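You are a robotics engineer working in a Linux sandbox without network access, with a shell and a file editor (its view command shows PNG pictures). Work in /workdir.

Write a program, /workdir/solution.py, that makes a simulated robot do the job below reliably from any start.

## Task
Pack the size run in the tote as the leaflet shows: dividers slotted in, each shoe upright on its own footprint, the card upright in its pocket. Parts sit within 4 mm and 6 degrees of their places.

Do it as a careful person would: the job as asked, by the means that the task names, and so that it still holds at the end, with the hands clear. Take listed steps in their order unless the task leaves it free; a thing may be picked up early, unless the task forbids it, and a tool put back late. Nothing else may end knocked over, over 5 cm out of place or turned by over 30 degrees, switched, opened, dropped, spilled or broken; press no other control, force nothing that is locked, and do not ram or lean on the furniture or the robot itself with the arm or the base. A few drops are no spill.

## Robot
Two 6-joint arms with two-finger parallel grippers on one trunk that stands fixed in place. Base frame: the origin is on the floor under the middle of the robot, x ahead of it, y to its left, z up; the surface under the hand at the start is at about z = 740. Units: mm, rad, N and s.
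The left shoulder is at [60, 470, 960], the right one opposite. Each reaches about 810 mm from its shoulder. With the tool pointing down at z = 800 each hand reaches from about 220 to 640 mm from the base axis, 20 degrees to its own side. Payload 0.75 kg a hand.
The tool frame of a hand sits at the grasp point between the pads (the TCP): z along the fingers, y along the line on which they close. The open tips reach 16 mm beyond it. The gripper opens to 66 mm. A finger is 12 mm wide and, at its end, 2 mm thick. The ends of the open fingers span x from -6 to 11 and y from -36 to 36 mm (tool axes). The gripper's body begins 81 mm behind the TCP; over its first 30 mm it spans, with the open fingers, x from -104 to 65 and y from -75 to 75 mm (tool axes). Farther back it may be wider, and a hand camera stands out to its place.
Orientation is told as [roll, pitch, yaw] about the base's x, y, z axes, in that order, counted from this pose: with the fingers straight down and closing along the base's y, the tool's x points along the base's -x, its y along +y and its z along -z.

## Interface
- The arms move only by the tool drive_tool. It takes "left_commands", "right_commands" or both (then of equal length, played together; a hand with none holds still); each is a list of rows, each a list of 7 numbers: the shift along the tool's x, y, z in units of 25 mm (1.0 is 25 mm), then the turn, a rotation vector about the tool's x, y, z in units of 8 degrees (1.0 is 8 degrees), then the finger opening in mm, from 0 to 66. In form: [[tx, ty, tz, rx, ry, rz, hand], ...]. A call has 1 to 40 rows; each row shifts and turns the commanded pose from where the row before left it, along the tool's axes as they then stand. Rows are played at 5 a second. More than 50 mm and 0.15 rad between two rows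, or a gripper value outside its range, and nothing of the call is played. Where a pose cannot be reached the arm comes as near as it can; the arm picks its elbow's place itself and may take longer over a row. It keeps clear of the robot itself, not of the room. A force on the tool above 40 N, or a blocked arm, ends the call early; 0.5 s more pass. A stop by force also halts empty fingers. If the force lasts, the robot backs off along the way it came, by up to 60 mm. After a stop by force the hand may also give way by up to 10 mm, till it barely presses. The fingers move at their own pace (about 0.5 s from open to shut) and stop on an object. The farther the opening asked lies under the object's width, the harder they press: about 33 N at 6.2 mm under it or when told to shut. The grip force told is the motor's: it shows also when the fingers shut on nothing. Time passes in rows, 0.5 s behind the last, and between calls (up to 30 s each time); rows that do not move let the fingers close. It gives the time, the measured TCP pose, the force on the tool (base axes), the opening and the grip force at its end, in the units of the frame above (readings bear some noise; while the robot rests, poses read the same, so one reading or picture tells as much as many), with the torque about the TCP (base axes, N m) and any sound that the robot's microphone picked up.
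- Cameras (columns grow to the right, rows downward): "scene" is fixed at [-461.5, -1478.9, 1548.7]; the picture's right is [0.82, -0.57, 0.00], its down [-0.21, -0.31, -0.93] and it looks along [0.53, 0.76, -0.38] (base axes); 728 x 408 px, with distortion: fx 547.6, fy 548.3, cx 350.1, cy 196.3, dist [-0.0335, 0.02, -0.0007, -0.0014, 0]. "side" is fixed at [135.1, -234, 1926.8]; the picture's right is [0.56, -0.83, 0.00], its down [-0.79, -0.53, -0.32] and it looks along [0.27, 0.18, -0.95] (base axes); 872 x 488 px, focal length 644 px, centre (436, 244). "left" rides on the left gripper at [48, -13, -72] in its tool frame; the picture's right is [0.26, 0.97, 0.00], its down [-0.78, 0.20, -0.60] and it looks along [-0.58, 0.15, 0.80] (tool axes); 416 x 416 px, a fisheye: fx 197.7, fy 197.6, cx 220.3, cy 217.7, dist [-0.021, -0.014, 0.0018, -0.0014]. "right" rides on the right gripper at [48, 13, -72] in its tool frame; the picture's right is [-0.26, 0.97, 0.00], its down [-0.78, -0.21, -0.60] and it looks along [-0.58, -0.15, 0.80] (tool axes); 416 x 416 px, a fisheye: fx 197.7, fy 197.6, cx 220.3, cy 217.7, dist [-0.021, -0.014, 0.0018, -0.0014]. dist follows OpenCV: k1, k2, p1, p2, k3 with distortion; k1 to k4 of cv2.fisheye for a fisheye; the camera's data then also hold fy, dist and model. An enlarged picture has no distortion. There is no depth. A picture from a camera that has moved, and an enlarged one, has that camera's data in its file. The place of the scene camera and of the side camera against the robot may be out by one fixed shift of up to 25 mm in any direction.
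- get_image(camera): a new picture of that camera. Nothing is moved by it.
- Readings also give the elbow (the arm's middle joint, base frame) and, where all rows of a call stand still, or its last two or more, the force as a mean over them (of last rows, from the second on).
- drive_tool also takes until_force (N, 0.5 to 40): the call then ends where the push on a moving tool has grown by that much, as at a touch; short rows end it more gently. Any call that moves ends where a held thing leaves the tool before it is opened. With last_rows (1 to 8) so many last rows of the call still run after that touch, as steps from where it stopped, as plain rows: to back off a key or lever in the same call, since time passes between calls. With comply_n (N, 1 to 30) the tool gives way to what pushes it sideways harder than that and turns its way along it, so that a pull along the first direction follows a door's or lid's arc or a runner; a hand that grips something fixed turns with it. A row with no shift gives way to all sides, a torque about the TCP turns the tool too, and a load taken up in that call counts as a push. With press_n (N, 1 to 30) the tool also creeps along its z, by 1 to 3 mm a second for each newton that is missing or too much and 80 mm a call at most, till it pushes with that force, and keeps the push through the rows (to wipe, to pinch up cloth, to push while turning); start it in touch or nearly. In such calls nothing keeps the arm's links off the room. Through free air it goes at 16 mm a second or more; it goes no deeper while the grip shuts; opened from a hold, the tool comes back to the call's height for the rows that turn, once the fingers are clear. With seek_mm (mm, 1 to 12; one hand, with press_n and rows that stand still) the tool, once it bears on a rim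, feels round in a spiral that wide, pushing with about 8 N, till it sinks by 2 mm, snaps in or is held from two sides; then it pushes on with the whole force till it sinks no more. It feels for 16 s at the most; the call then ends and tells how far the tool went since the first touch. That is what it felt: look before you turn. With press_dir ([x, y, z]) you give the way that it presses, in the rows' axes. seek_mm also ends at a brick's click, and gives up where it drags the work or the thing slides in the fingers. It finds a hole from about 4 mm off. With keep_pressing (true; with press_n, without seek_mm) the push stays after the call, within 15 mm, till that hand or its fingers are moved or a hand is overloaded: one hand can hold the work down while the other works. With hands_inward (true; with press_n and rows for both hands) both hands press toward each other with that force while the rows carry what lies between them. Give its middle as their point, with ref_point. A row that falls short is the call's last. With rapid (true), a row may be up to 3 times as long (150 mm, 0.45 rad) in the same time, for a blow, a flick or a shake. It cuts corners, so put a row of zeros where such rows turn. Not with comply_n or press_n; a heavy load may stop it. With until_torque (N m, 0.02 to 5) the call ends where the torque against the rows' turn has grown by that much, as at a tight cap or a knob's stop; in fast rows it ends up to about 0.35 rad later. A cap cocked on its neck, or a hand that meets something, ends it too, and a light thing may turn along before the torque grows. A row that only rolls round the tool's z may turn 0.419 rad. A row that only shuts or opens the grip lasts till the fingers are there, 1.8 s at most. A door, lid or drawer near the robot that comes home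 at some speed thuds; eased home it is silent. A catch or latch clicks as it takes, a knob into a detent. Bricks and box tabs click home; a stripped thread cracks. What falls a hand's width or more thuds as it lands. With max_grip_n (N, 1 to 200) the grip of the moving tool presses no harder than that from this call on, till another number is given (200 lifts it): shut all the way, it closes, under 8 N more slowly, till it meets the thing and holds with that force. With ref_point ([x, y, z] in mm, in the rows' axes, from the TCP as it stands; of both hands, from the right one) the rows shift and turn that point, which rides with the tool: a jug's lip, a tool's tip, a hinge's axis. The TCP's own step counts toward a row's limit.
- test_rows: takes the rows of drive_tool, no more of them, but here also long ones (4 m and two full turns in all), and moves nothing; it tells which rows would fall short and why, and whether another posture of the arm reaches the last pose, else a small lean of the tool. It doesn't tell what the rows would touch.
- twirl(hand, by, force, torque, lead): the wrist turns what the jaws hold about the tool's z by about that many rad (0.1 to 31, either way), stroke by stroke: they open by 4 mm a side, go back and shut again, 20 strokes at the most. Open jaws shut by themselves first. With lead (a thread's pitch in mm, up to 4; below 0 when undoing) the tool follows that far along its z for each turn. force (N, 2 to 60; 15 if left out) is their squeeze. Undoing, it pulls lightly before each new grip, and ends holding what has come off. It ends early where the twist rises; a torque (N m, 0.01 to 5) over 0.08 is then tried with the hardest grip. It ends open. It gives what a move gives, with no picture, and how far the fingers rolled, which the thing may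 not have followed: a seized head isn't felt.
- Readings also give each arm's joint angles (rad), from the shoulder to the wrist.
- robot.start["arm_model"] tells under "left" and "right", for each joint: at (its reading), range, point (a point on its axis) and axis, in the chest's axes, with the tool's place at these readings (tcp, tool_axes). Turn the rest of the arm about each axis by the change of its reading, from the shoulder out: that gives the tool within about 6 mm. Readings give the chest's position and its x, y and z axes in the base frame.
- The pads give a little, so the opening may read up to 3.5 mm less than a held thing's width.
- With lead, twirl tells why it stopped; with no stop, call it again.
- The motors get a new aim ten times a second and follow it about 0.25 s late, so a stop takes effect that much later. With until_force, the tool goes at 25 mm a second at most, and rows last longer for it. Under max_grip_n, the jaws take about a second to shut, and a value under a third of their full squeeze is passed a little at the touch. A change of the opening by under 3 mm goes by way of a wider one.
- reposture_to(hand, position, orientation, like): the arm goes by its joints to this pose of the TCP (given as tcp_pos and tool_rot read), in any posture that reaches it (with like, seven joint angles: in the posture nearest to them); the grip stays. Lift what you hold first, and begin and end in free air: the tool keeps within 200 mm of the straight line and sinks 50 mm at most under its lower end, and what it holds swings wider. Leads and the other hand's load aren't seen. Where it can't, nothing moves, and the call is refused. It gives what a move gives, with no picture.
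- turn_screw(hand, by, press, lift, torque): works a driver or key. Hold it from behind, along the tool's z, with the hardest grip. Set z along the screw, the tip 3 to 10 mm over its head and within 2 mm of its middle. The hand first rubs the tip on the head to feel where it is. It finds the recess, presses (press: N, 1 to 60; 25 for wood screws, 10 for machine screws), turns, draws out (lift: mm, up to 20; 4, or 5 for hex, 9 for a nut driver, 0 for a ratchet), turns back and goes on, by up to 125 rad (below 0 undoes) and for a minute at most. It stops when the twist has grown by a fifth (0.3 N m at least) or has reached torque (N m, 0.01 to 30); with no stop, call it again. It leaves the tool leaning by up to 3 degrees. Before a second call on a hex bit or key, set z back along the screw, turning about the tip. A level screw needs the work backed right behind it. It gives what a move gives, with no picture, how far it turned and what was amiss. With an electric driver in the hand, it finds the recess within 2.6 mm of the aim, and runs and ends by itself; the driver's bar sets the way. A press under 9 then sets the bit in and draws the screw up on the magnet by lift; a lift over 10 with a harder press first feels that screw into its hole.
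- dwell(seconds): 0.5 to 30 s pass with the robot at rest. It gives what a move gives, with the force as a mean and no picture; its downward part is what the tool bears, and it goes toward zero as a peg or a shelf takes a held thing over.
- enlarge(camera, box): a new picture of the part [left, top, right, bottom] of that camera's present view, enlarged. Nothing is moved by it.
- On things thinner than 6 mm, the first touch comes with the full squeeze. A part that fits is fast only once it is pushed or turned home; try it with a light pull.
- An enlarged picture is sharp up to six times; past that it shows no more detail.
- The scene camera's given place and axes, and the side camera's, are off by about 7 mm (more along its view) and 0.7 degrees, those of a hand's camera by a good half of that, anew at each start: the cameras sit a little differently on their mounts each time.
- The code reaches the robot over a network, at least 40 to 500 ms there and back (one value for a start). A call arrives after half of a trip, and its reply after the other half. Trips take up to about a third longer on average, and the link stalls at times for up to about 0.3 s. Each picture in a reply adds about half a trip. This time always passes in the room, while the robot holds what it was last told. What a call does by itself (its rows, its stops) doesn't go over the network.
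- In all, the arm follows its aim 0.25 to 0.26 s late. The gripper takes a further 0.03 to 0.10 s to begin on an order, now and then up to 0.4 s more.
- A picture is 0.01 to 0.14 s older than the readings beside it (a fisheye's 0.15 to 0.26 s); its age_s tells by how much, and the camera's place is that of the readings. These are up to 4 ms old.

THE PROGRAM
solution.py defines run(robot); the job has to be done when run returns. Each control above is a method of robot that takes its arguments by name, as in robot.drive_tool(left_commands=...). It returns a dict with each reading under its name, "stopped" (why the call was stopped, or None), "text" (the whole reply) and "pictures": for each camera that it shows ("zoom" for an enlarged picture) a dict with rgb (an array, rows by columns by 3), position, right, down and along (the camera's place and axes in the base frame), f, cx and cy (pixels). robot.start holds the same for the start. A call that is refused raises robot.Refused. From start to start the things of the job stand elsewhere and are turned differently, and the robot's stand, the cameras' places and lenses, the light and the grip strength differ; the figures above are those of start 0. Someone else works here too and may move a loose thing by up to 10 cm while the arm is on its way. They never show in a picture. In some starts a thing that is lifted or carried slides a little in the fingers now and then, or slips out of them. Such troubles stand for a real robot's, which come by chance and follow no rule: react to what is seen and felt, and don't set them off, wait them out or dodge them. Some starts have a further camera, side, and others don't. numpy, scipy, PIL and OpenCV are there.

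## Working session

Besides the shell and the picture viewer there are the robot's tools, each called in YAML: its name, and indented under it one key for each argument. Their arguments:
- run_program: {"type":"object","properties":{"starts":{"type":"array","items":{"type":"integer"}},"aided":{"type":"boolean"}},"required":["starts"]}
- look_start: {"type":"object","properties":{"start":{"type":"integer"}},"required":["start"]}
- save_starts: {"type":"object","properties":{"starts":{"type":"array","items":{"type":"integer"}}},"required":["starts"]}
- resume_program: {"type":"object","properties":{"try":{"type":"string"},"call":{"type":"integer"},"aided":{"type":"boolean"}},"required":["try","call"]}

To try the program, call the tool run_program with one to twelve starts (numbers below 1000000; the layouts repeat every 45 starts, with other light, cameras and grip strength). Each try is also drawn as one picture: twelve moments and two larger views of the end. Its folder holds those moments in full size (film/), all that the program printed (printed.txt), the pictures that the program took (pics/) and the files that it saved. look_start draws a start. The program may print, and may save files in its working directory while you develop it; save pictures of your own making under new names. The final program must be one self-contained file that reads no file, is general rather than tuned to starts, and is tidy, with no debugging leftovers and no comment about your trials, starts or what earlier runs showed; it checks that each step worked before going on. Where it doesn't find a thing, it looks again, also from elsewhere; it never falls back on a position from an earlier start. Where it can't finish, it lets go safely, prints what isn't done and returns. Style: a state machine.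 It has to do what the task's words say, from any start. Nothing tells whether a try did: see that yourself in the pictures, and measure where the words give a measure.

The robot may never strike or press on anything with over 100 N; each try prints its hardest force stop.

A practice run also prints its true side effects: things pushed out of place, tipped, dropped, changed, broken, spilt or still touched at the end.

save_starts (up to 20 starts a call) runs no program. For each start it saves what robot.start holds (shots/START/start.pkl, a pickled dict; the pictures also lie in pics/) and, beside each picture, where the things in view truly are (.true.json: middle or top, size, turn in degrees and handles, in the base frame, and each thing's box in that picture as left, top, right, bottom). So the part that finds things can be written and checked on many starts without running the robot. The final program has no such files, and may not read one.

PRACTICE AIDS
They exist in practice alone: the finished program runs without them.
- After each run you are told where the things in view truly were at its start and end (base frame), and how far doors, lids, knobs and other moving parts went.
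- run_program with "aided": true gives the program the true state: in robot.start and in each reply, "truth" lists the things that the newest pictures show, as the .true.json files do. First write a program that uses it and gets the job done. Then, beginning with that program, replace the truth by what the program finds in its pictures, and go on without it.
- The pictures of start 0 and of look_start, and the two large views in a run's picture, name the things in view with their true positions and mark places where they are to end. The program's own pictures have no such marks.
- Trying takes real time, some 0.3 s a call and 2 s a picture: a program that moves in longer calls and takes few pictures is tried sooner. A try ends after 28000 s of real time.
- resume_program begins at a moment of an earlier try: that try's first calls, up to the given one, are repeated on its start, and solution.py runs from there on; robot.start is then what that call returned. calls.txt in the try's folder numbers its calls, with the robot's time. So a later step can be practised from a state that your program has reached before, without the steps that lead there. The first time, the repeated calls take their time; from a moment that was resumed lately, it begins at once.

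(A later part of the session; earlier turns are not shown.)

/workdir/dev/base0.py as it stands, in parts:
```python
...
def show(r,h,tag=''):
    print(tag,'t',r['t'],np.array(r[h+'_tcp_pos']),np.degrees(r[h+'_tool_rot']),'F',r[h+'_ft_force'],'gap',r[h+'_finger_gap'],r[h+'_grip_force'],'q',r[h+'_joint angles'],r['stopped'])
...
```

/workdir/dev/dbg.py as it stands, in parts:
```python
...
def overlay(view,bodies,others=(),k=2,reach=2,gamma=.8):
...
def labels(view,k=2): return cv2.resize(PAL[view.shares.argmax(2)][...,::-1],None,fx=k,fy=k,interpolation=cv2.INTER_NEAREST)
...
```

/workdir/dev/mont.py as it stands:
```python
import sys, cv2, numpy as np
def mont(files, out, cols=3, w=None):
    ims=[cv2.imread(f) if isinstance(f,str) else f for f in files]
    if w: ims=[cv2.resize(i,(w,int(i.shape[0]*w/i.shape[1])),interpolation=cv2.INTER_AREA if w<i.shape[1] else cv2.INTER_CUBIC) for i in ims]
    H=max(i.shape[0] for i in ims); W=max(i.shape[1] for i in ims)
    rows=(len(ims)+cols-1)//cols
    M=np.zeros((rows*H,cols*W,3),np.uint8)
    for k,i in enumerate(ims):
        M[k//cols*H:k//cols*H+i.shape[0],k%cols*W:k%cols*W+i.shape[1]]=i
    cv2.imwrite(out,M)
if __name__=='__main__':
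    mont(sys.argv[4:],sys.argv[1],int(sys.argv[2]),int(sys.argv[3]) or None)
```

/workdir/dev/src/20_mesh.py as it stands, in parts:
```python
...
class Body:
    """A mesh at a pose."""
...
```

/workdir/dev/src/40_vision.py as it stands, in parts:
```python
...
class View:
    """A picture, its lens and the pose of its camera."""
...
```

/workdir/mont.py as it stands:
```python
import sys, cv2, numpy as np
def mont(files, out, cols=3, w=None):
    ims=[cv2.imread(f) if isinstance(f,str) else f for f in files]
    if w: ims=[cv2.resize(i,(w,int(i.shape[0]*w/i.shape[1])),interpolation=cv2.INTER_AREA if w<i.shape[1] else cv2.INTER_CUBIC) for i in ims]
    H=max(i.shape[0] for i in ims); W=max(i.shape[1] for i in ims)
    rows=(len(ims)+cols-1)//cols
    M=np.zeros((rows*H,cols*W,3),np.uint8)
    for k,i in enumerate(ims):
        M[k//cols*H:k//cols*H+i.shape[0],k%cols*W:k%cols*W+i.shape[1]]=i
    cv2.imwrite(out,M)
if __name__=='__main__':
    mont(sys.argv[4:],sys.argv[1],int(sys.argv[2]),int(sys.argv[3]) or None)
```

run_program:
  starts: [0]
  aided: true

```text
start 0: the program ran to its end; ended at 586 s after 166 calls; force stops 0; side effects: none; picture: runs/010_start0/film.png
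truly, at the start (base frame, mm): brown divider middle [550.0, 161.0, 776.0], turned -1.0 degrees; brown divider middle [551.0, 197.0, 776.0], turned -1.0 degrees; brown divider middle [551.0, 233.0, 776.0], turned -1.0 degrees; white divider middle [552.0, 269.0, 776.0], turned -1.0 degrees; pink shoe middle [430.0, -501.0, 771.0], turned -35.0 degrees; pink shoe middle [640.0, -279.0, 771.0], turned -97.0 degrees; yellow shoe middle [399.0, 451.0, 773.0], turned 15.0 degrees; yellow shoe middle [608.0, -471.0, 773.0], turned -95.0 degrees; green shoe middle [419.0, -276.0, 775.0], turned -86.0 degrees; green shoe middle [517.0, -376.0, 775.0], turned 84.0 degrees; red shoe middle [600.0, -579.0, 778.0], turned -98.0 degrees; red shoe middle [581.0, 424.0, 777.0], turned 162.0 degrees; size run card middle [310.0, 217.0, 776.0], turned -100.0 degrees; grooved tote middle [491.0, -50.0, 776.0], turned -90.0 degrees; shoe strap middle [426.0, -275.0, 793.0], turned to -0.0 degrees (shut 0.0, open 110.0); shoe strap middle [397.0, 459.0, 790.0], turned to -0.0 degrees (shut 0.0, open 110.0)
truly, at the end (base frame, mm): brown divider middle [550.0, 161.0, 776.0], turned -1.0 degrees; brown divider middle [551.0, 197.0, 776.0], turned -1.0 degrees; brown divider middle [551.0, 233.0, 776.0], turned -1.0 degrees; white divider middle [552.0, 269.0, 776.0], turned -1.0 degrees; pink shoe middle [430.0, -501.0, 771.0], turned -35.0 degrees; pink shoe middle [640.0, -279.0, 771.0], turned -97.0 degrees; yellow shoe middle [399.0, 451.0, 773.0], turned 15.0 degrees; yellow shoe middle [608.0, -471.0, 773.0], turned -95.0 degrees; green shoe middle [419.0, -276.0, 775.0], turned -86.0 degrees; green shoe middle [517.0, -376.0, 775.0], turned 84.0 degrees; red shoe middle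 [600.0, -579.0, 778.0], turned -98.0 degrees; red shoe middle [581.0, 424.0, 777.0], turned 162.0 degrees; size run card middle [310.0, 217.0, 776.0], turned -100.0 degrees; shoe strap middle [615.0, -472.0, 790.0], turned to -0.0 degrees (shut 0.0, open 110.0); shoe strap middle [608.0, -580.0, 796.0], turned to -0.0 degrees (shut 0.0, open 110.0); shoe strap middle [509.0, -375.0, 793.0], turned to -0.0 degrees (shut 0.0, open 110.0)
truly, parts that move: shoe strap turns from 0 (shut) to 110 (open) degrees: -0 at the start, -0 to -0 on the way, -0 at the end; shoe strap turns from 0 (shut) to 110 (open) degrees: -0 at the start, -0 to -0 on the way, -0 at the end; shoe strap turns from 0 (shut) to 110 (open) degrees: -0 at the start, -0 to -0 on the way, -0 at the end; shoe strap turns from 0 (shut) to 110 (open) degrees: -0 at the start, -0 to -0 on the way, -0 at the end; shoe strap turns from 0 (shut) to 110 (open) degrees: -0 at the start, -0 to -0 on the way, -0 at the end; shoe strap turns from 0 (shut) to 110 (open) degrees: -0 at the start, -0 to -0 on the way, -0 at the end; shoe strap turns from 0 (shut) to 110 (open) degrees: -0 at the start, -0 to -0 on the way, -0 at the end; shoe strap turns from 0 (shut) to 110 (open) degrees: -0 at the start, -0 to -0 on the way, -0 at the end
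```

```bash
cd /workdir && grep -v 'item\|survey' runs/010_start0/log.txt | cut -c1-250; cat >> dev/dbg.py <<'E'
def LOG(*a,**k): print(*a)
def rundir(r): return sorted(glob.glob(f'/workdir/runs/*{r}'))[-1] if isinstance(r,str) else sorted(glob.glob(f'/workdir/runs/*_start{r}'))[-1]
def unpk(l): return [Body(eval(n),p) for n,p in l if n]
def load(r,n):
    d=pickle.load(open(f'{rundir(r)}/v/{n}.pkl','rb')); V=[]
    for x in d['views']:
        v=View(x['picture'],x['pose'],x['gains']); v.covers=unpk(x['covers']); v.truth=x['truth']; v.picture=x['picture']; V.append(v)
    return V,unpk(d['bodies']),unpk(d['others']),d['text']
def grid(ims,cols,w=None,out='/workdir/tmp/a.png'):
    w=w or ims[0].shape[1]; ims=[cv2.resize(i,(w,w),interpolation=cv2.INTER_AREA) for i in ims]; ims+=[ims[0]*0]*(-len(ims)%cols)
    cv2.imwrite(out,np.vstack([np.hstack(ims[i:i+cols]) for i in range(0,len(ims),cols)]))
E
cat > dev/show.py <<'E'
from dbg import *
# show.py run cols width n...
r=sys.argv[1]; r=int(r) if r.isdigit() else r; ims=[]
for n in sys.argv[4:]:
    V,B,O,t=load(r,n.rstrip('lr'))
    for v in V:
        im=labels(v) if n.endswith('l') else overlay(v,[] if n.endswith('r') else B,O); cv2.putText(im,n,(8,40),0,1.3,(255,255,255),3); ims.append(im)
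grid(ims,int(sys.argv[2]),int(sys.argv[3]))
E
grep -c . runs/010_start0/log.txt; python3 dev/show.py 0 5 330 $(grep survey runs/010_start0/log.txt | sed 's/.*\[v//;s/]//')
```

```text
4 14s sight left 0.88 528 [ 16.97 -49.38  -1.07   0.23   0.93  -1.53] [v0]
4 14s   misses [0.03] [-7.3   2.05 -3.07  0.03 -0.05 -0.02 -0.   -0.07 -0.16  0.45 -0.52  0.01 -0.03 -0.25  0.14 -0.03  0.02  0.02] [0.94 1.   1.06] 
6 23s sight left 0.93 656 [ 2.15  3.88  0.22 -0.21 -0.3  -0.16] [v1]
6 23s   misses [0.04 0.04] [-4.33  4.62  0.05 -0.04  0.04 -0.7  -0.06  0.08  0.18  0.7  -1.06 -0.68  1.11 -0.98 -0.38 -0.01  0.04 -0.03] [0.94 1.   1.06] 
9 34s sight left 0.95 651 [ 0.53 -0.15 -0.35 -0.06 -0.07 -0.  ] [v2]
9 34s   misses [0.12 0.35 0.37] [-3.46  3.75 -0.44 -0.25  0.07 -0.73 -0.07 -0.19  0.58  0.88 -1.07 -0.72  0.45 -0.92  0.44  0.01  0.02 -0.04] [0.94 1.   1.06] 
12 49s sight left 0.92 639 [-0.43  0.45 -0.01  0.67  0.17  0.29] [v3]
12 49s   misses [0.76 0.67 1.05 1.03] [ 4.64 12.73 -0.63 -0.31 -0.48 -1.77 -0.16  0.25  0.43  0.72 -1.22 -1.75 -0.4  -0.59  1.33  0.24 -0.01 -0.12] [0.94 1.   1.07] 
14 58s sight left 0.96 617 [ 1.45 -0.84  1.94 -0.13 -0.1  -0.11] [v4]
14 58s   misses [0.89 0.67 1.43 1.44 1.14] [ 5.23 14.27  0.27 -0.08 -0.57 -1.89 -0.17  0.44  0.09  0.55 -1.13 -1.89 -0.59 -0.53  1.25  0.31  0.03 -0.1 ] [0.95 1.   1.06] 
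17 70s sight left 0.94 630 [-0.64 -0.04 -2.02 -0.14 -0.17 -0.05] [v5]
17 70s   misses [1.24 1.26 1.29 1.83 1.74 3.18] [ 5.05 15.07  2.56 -0.1  -0.62 -1.89 -0.17  0.81 -0.14  0.5  -1.19 -1.9  -0.2  -0.67  1.32  0.32 -0.   -0.13] [0.94 1.   1.06] 
19 75s sight left 0.9 657 [ 0.26 -0.11  1.02  0.   -0.03 -0.04] [v6]
19 75s   misses [1.39 1.21 1.24 1.97 1.71 3.28 1.32] [ 5.07 15.29  2.45 -0.04 -0.65 -1.89 -0.17  0.82 -0.18  0.45 -1.19 -1.9  -0.09 -0.6   1.31  0.31  0.   -0.12] [0.94 1.   1.06] 
21 83s sight left 0.95 657 [ 0.93  0.59  0.97  0.06 -0.08  0.18] [v7]
21 83s   misses [1.37 0.81 1.26 1.76 1.7  3.68 1.47 2.31] [ 5.13 15.39  2.39 -0.09 -0.64 -1.91 -0.17  0.87 -0.22  0.48 -1.15 -1.9  -0.17 -0.62  1.41  0.34  0.   -0.13] [0.95 1.   1.06] 
23 89s sight left 0.9 648 [0.48 0.07 0.26 0.14 0.13 0.11] [v8]
23 89s   misses [1.23 0.75 1.39 1.67 1.73 3.92 1.56 2.14 1.75] [ 4.91 15.1   1.7  -0.14 -0.63 -1.89 -0.17  0.83 -0.19  0.5  -1.13 -1.86 -0.04 -0.5   1.28  0.35 -0.01 -0.13] [0.94 1.   1.07] 
25 96s sight left 0.95 652 [ 0.14  0.75 -0.53  0.08 -0.04  0.07] [v9]
25 96s   misses [1.22 0.78 1.37 1.68 1.67 3.9  1.97 2.1  1.71 1.45] [ 4.98 14.92  1.54 -0.13 -0.58 -1.89 -0.17  0.76 -0.14  0.52 -1.14 -1.86 -0.07 -0.44  1.14  0.35 -0.01 -0.13] [0.94 1.   1.07] 
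71 257s sight right 0.92 609 [  8.74 -42.1   -1.96   1.84   2.44  -0.5 ] [v28]
71 257s   misses [0.07] [-18.76  13.99  -1.15  -0.21  -0.24   0.16   0.01  -0.    -0.04  -2.58  -0.17  -0.     0.23  -0.09   0.04  -0.02  -0.12  -0.09] [0.97 1.   1.05] 
73 267s sight right 0.98 626 [ 6.53  2.25  4.03  0.49 -0.82 -0.42] [v29]
73 267s   misses [0.06 0.06] [-16.7    8.42  -1.31   0.04   0.07   1.     0.09   0.45  -0.68  -3.13   0.19   0.86   0.51   0.84   0.58  -0.19  -0.14  -0.05] [0.96 1.   1.06] 
76 282s sight right 0.99 673 [0.77 0.52 1.21 0.21 0.32 0.09] [v30]
76 282s   misses [0.88 1.2  1.49] [-15.36  11.09  -3.83   0.25  -0.15   0.94   0.08  -0.02  -0.02  -3.27   0.26   0.82   1.21   1.34   1.39  -0.1   -0.05  -0.  ] [0.97 1.   1.05] 
79 294s sight right 0.92 620 [ 1.79  0.14  1.89 -0.01 -0.74 -0.02] [v31]
79 294s   misses [2.03 0.84 1.9  1.36] [-16.63  13.69  -2.64  -0.59   0.88   0.58   0.05  -1.25   0.15  -3.06   0.2    0.41   1.3    1.3    1.22  -0.19  -0.3   -0.21] [0.97 1.   1.05] 
82 310s sight right 0.99 715 [-0.13  1.07  1.32  0.01 -0.05  0.06] [v32]
82 310s   misses [2.17 1.13 2.32 1.45 1.6 ] [-17.81  12.72  -0.96  -0.47   0.74   0.55   0.05  -0.81  -0.05  -3.06   0.14   0.39   1.36   0.44   1.87  -0.22  -0.3   -0.22] [0.97 1.   1.05] 
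85 322s sight right 0.94 594 [-0.82  1.21  0.35  0.29  0.    0.08] [v33]
85 322s   misses [2.45 1.29 2.3  2.23 1.14 1.61] [-18.65  13.45  -0.11  -0.41   0.6    0.43   0.04  -0.71   0.04  -3.03   0.09   0.27   1.32  -0.33   2.58  -0.29  -0.31  -0.23] [0.98 1.   1.05] 
87 330s sight right 0.96 680 [-0.24  1.25 -0.08  0.36  0.03  0.22] [v34]
87 330s   misses [3.19 1.54 2.06 2.42 1.04 1.28 1.67] [-18.93  13.76   0.23  -0.32   0.47   0.39   0.04  -0.41  -0.11  -3.05   0.19   0.25   1.33   0.11   2.38  -0.19  -0.33  -0.25] [0.97 1.   1.05] 
89 339s sight right 0.89 576 [-0.41  0.24 -0.62 -0.21  0.02 -0.1 ] [v35]
89 339s   misses [3.17 1.56 2.08 2.37 1.09 1.51 1.68 1.57] [-18.78  13.57   0.42  -0.28   0.47   0.42   0.04  -0.38  -0.11  -3.06   0.18   0.27   1.41   0.09   2.49  -0.17  -0.33  -0.25] [0.98 1.   1.05] 
91 346s sight right 0.94 603 [ 0.89 -0.52 -0.52 -0.05  0.04 -0.08] [v36]
91 346s   misses [2.89 1.73 2.04 2.49 1.13 1.55 2.06 1.55 1.4 ] [-19.22  13.79   0.64  -0.25   0.46   0.39   0.03  -0.35  -0.08  -3.07   0.13   0.23   1.48  -0.08   2.56  -0.2   -0.33  -0.25] [0.97 1.   1.05] 
94 358s sight right 0.92 561 [-0.24  0.7  -0.99  0.35 -0.29 -0.04] [v37]
94 358s   misses [2.94 1.08 2.49 2.44 1.48 1.74 2.05 1.58 1.76 2.87] [-18.05  12.91   1.13  -0.37   0.49   0.52   0.05  -0.39  -0.09  -3.05   0.14   0.38   1.44   0.14   2.43  -0.18  -0.31  -0.23] [0.96 1.   1.06] 
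166 585s END real 469 sim 449 cpu 21 
91
```

View /workdir/tmp/a.png

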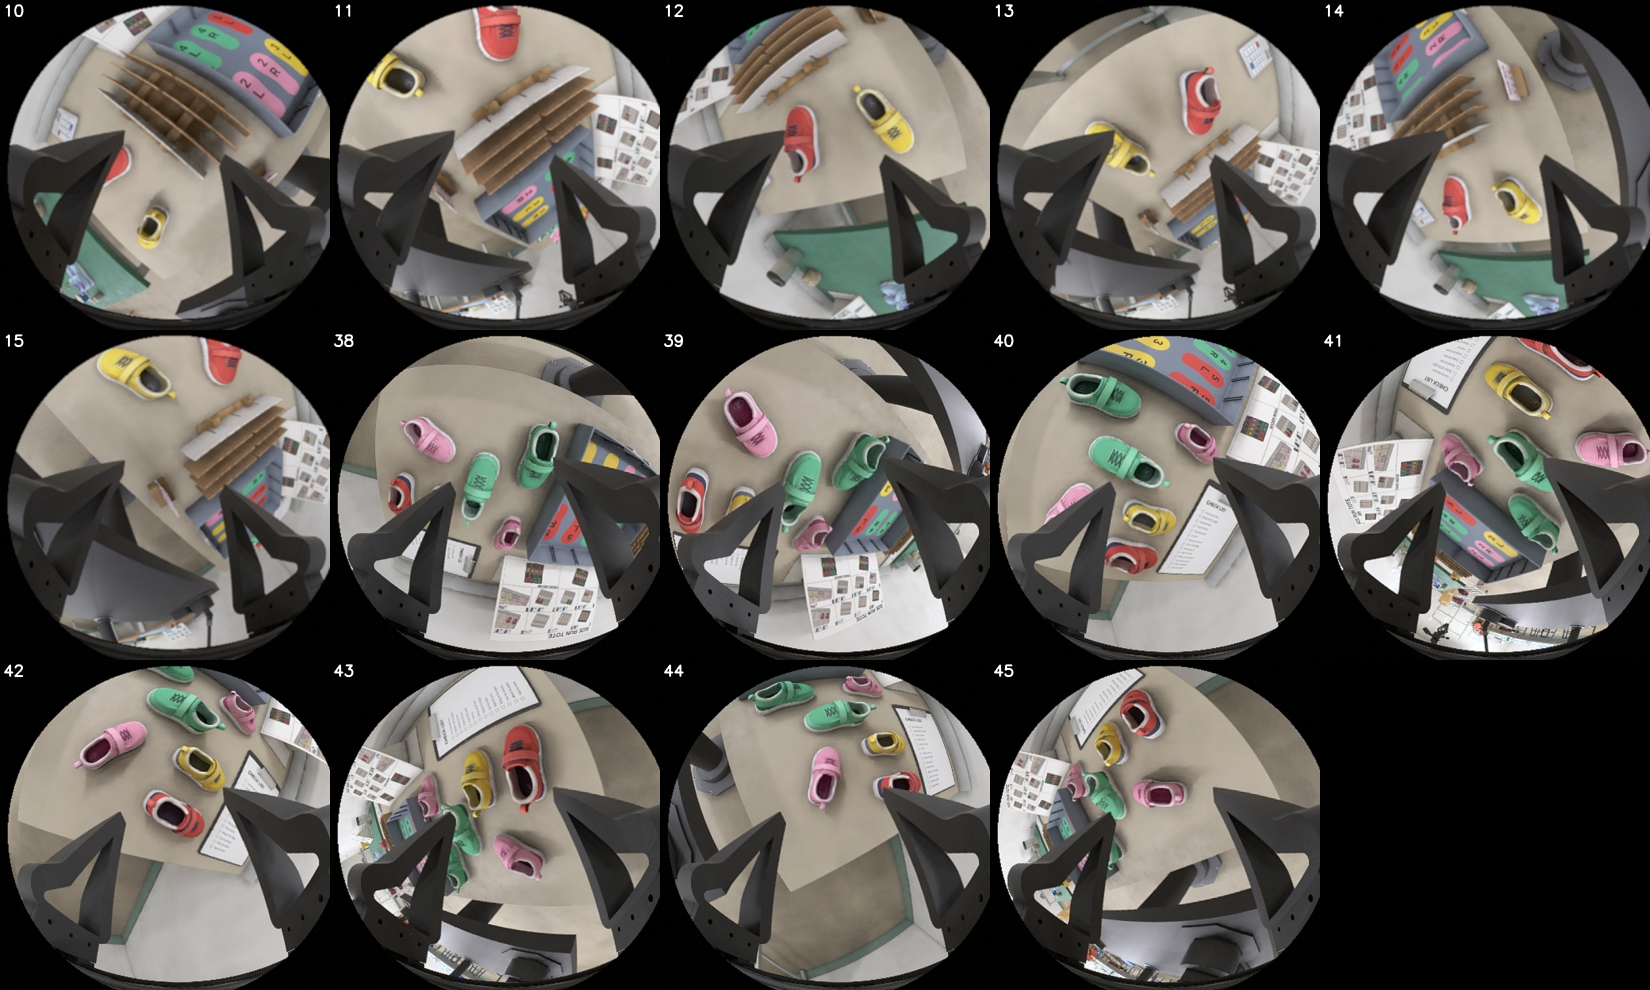

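```bash
cd /workdir && python3 dev/show.py 0 4 416 16 17 18 19 20 21 22 23 24 25 26 27 66 67 68 69; grep item runs/010_start0/log.txt | awk 'NR%4==1'
```

```text
41 147s item yellow shoe [-95.5 501.   33. ] [v16]
51 178s item red shoe [ 86.5 474.   37. ] [v20]
60 210s item size run card [-184.5  267.    36. ] [v24]
112 407s item pink shoe [ -64.5 -451.    31. ] [v46]
122 439s item pink shoe [ 145.5 -229.    31. ] [v50]
131 466s item yellow shoe [ 113.5 -421.    33. ] [v54]
141 498s item green shoe [ -75.5 -226.    35. ] [v58]
150 530s item green shoe [  22.5 -326.    35. ] [v62]
160 566s item red shoe [ 105.5 -529.    38. ] [v66]
```

View /workdir/tmp/a.png

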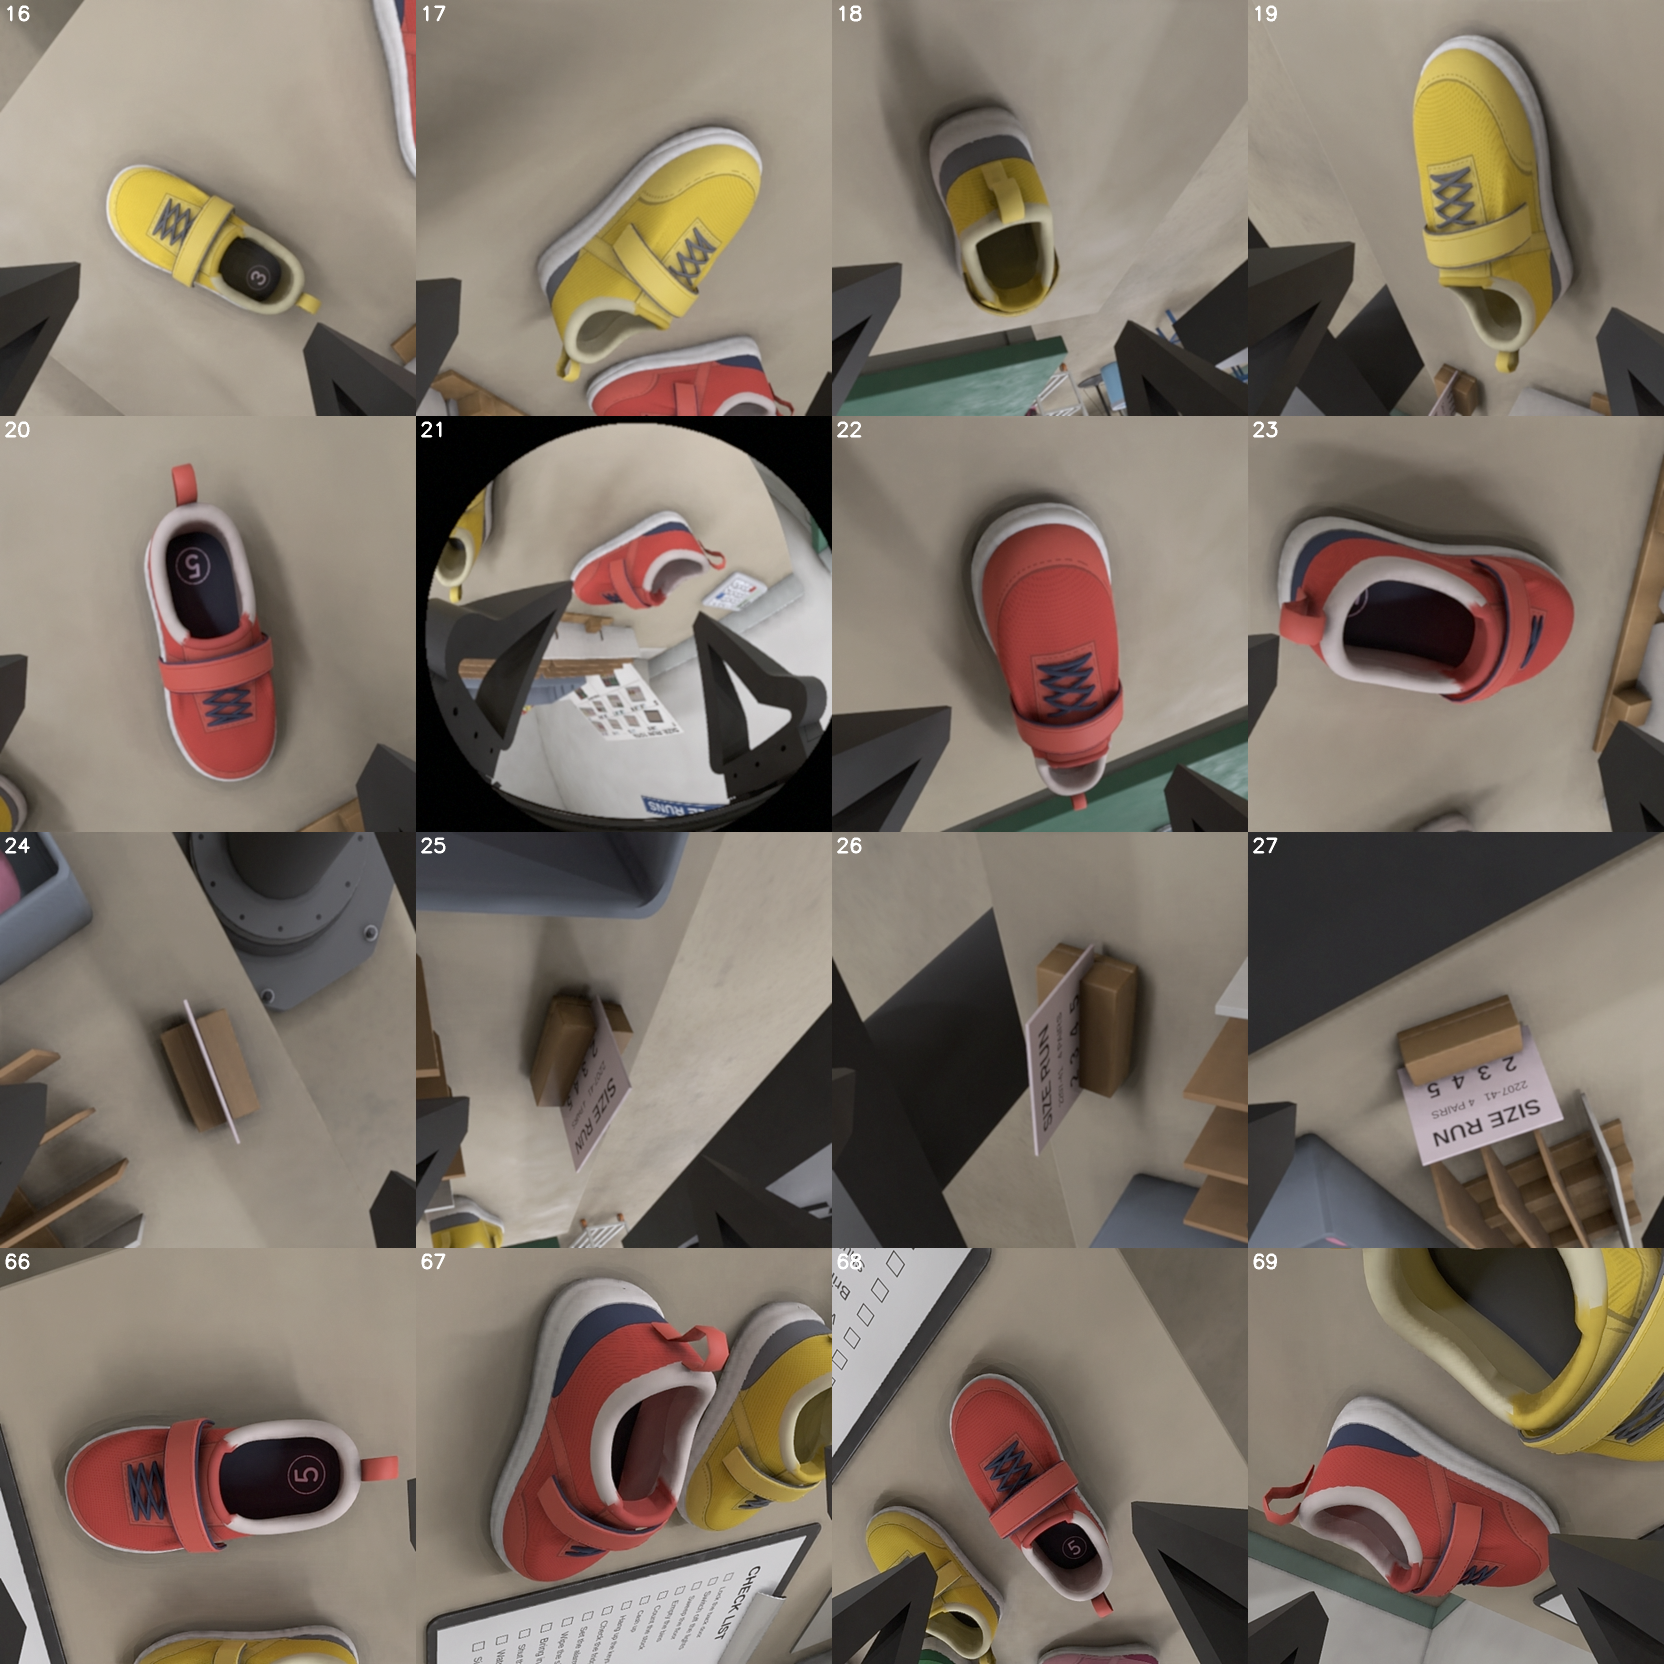

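```bash
cd /workdir && cat dev/shoedata.py | head -40; python3 dev/show.py 0 5 330 46 47 48 49 50 58 59 60 62 63 47l 48l 59l 17l 67l
```

```text
from dbg import *
TC={1:None,4:(441,-50),5:(441,-50),7:(491,-100),9:(441,-100),14:(391,-100)}; TC[1]=(441,0)
COL={'pink':0,'yellow':1,'green':2,'red':3}
out=[]
for s,c in TC.items():
    D=pickle.load(open(f'runs/005_start{s}/data.pkl','rb')); tote=Body(TOTE,shift(c[0]+3.5,c[1],740))
    S=pickle.load(open(f'shots/{s}/start.pkl','rb'))['pictures']
    for cam in ('scene','side'):
        O=[o for o in D['out'] if o['cam']==cam]; pose=picpose(O[0]['pic']); g=np.ones(3)
        p0=dict(S[cam])
        if 'dist' in p0: K=np.array([[p0['f'],0,p0['cx']],[0,p0['fy'],p0['cy']],[0,0,1]]); p0['rgb']=cv2.undistort(p0['rgb'],K,p0['dist'])
        v=View(p0,pose,g); f=Fit([v],[tote],[],spread(12,.6),reaches=(5,3,2,1,.5),pivot=pose); pose=inverse(f.motion)@pose; g=floor_gains(p0,pose,tote)
        for o in O: o['pic']['cx']-=.5; o['pic']['cy']-=.5
        vs=[View(o['pic'],pose,g) for o in O]; f2=Fit(vs,[tote],[],spread(4,.2),reaches=(.6,.4,.2,.1),pivot=pose); pose=inverse(f2.motion)@pose
        print(s,cam,f.vector/spread(1,1),'%.2f'%f.quality,f2.vector/spread(1,1),'%.2f'%f2.quality,f2.matched,g)
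        for i,o in enumerate([o for o in O if o['thing']['name'].endswith('shoe')]):
            t=o['thing']; out.append(dict(s=s,cam=cam,pic=o['pic'],pose=pose,g=g,index=i,shoe=shift(*t['centre'][:2],740)@turn_z((t['yaw']+90)*DEG)))
pickle.dump(out,open('tmp/shoes.pkl','wb'))
```

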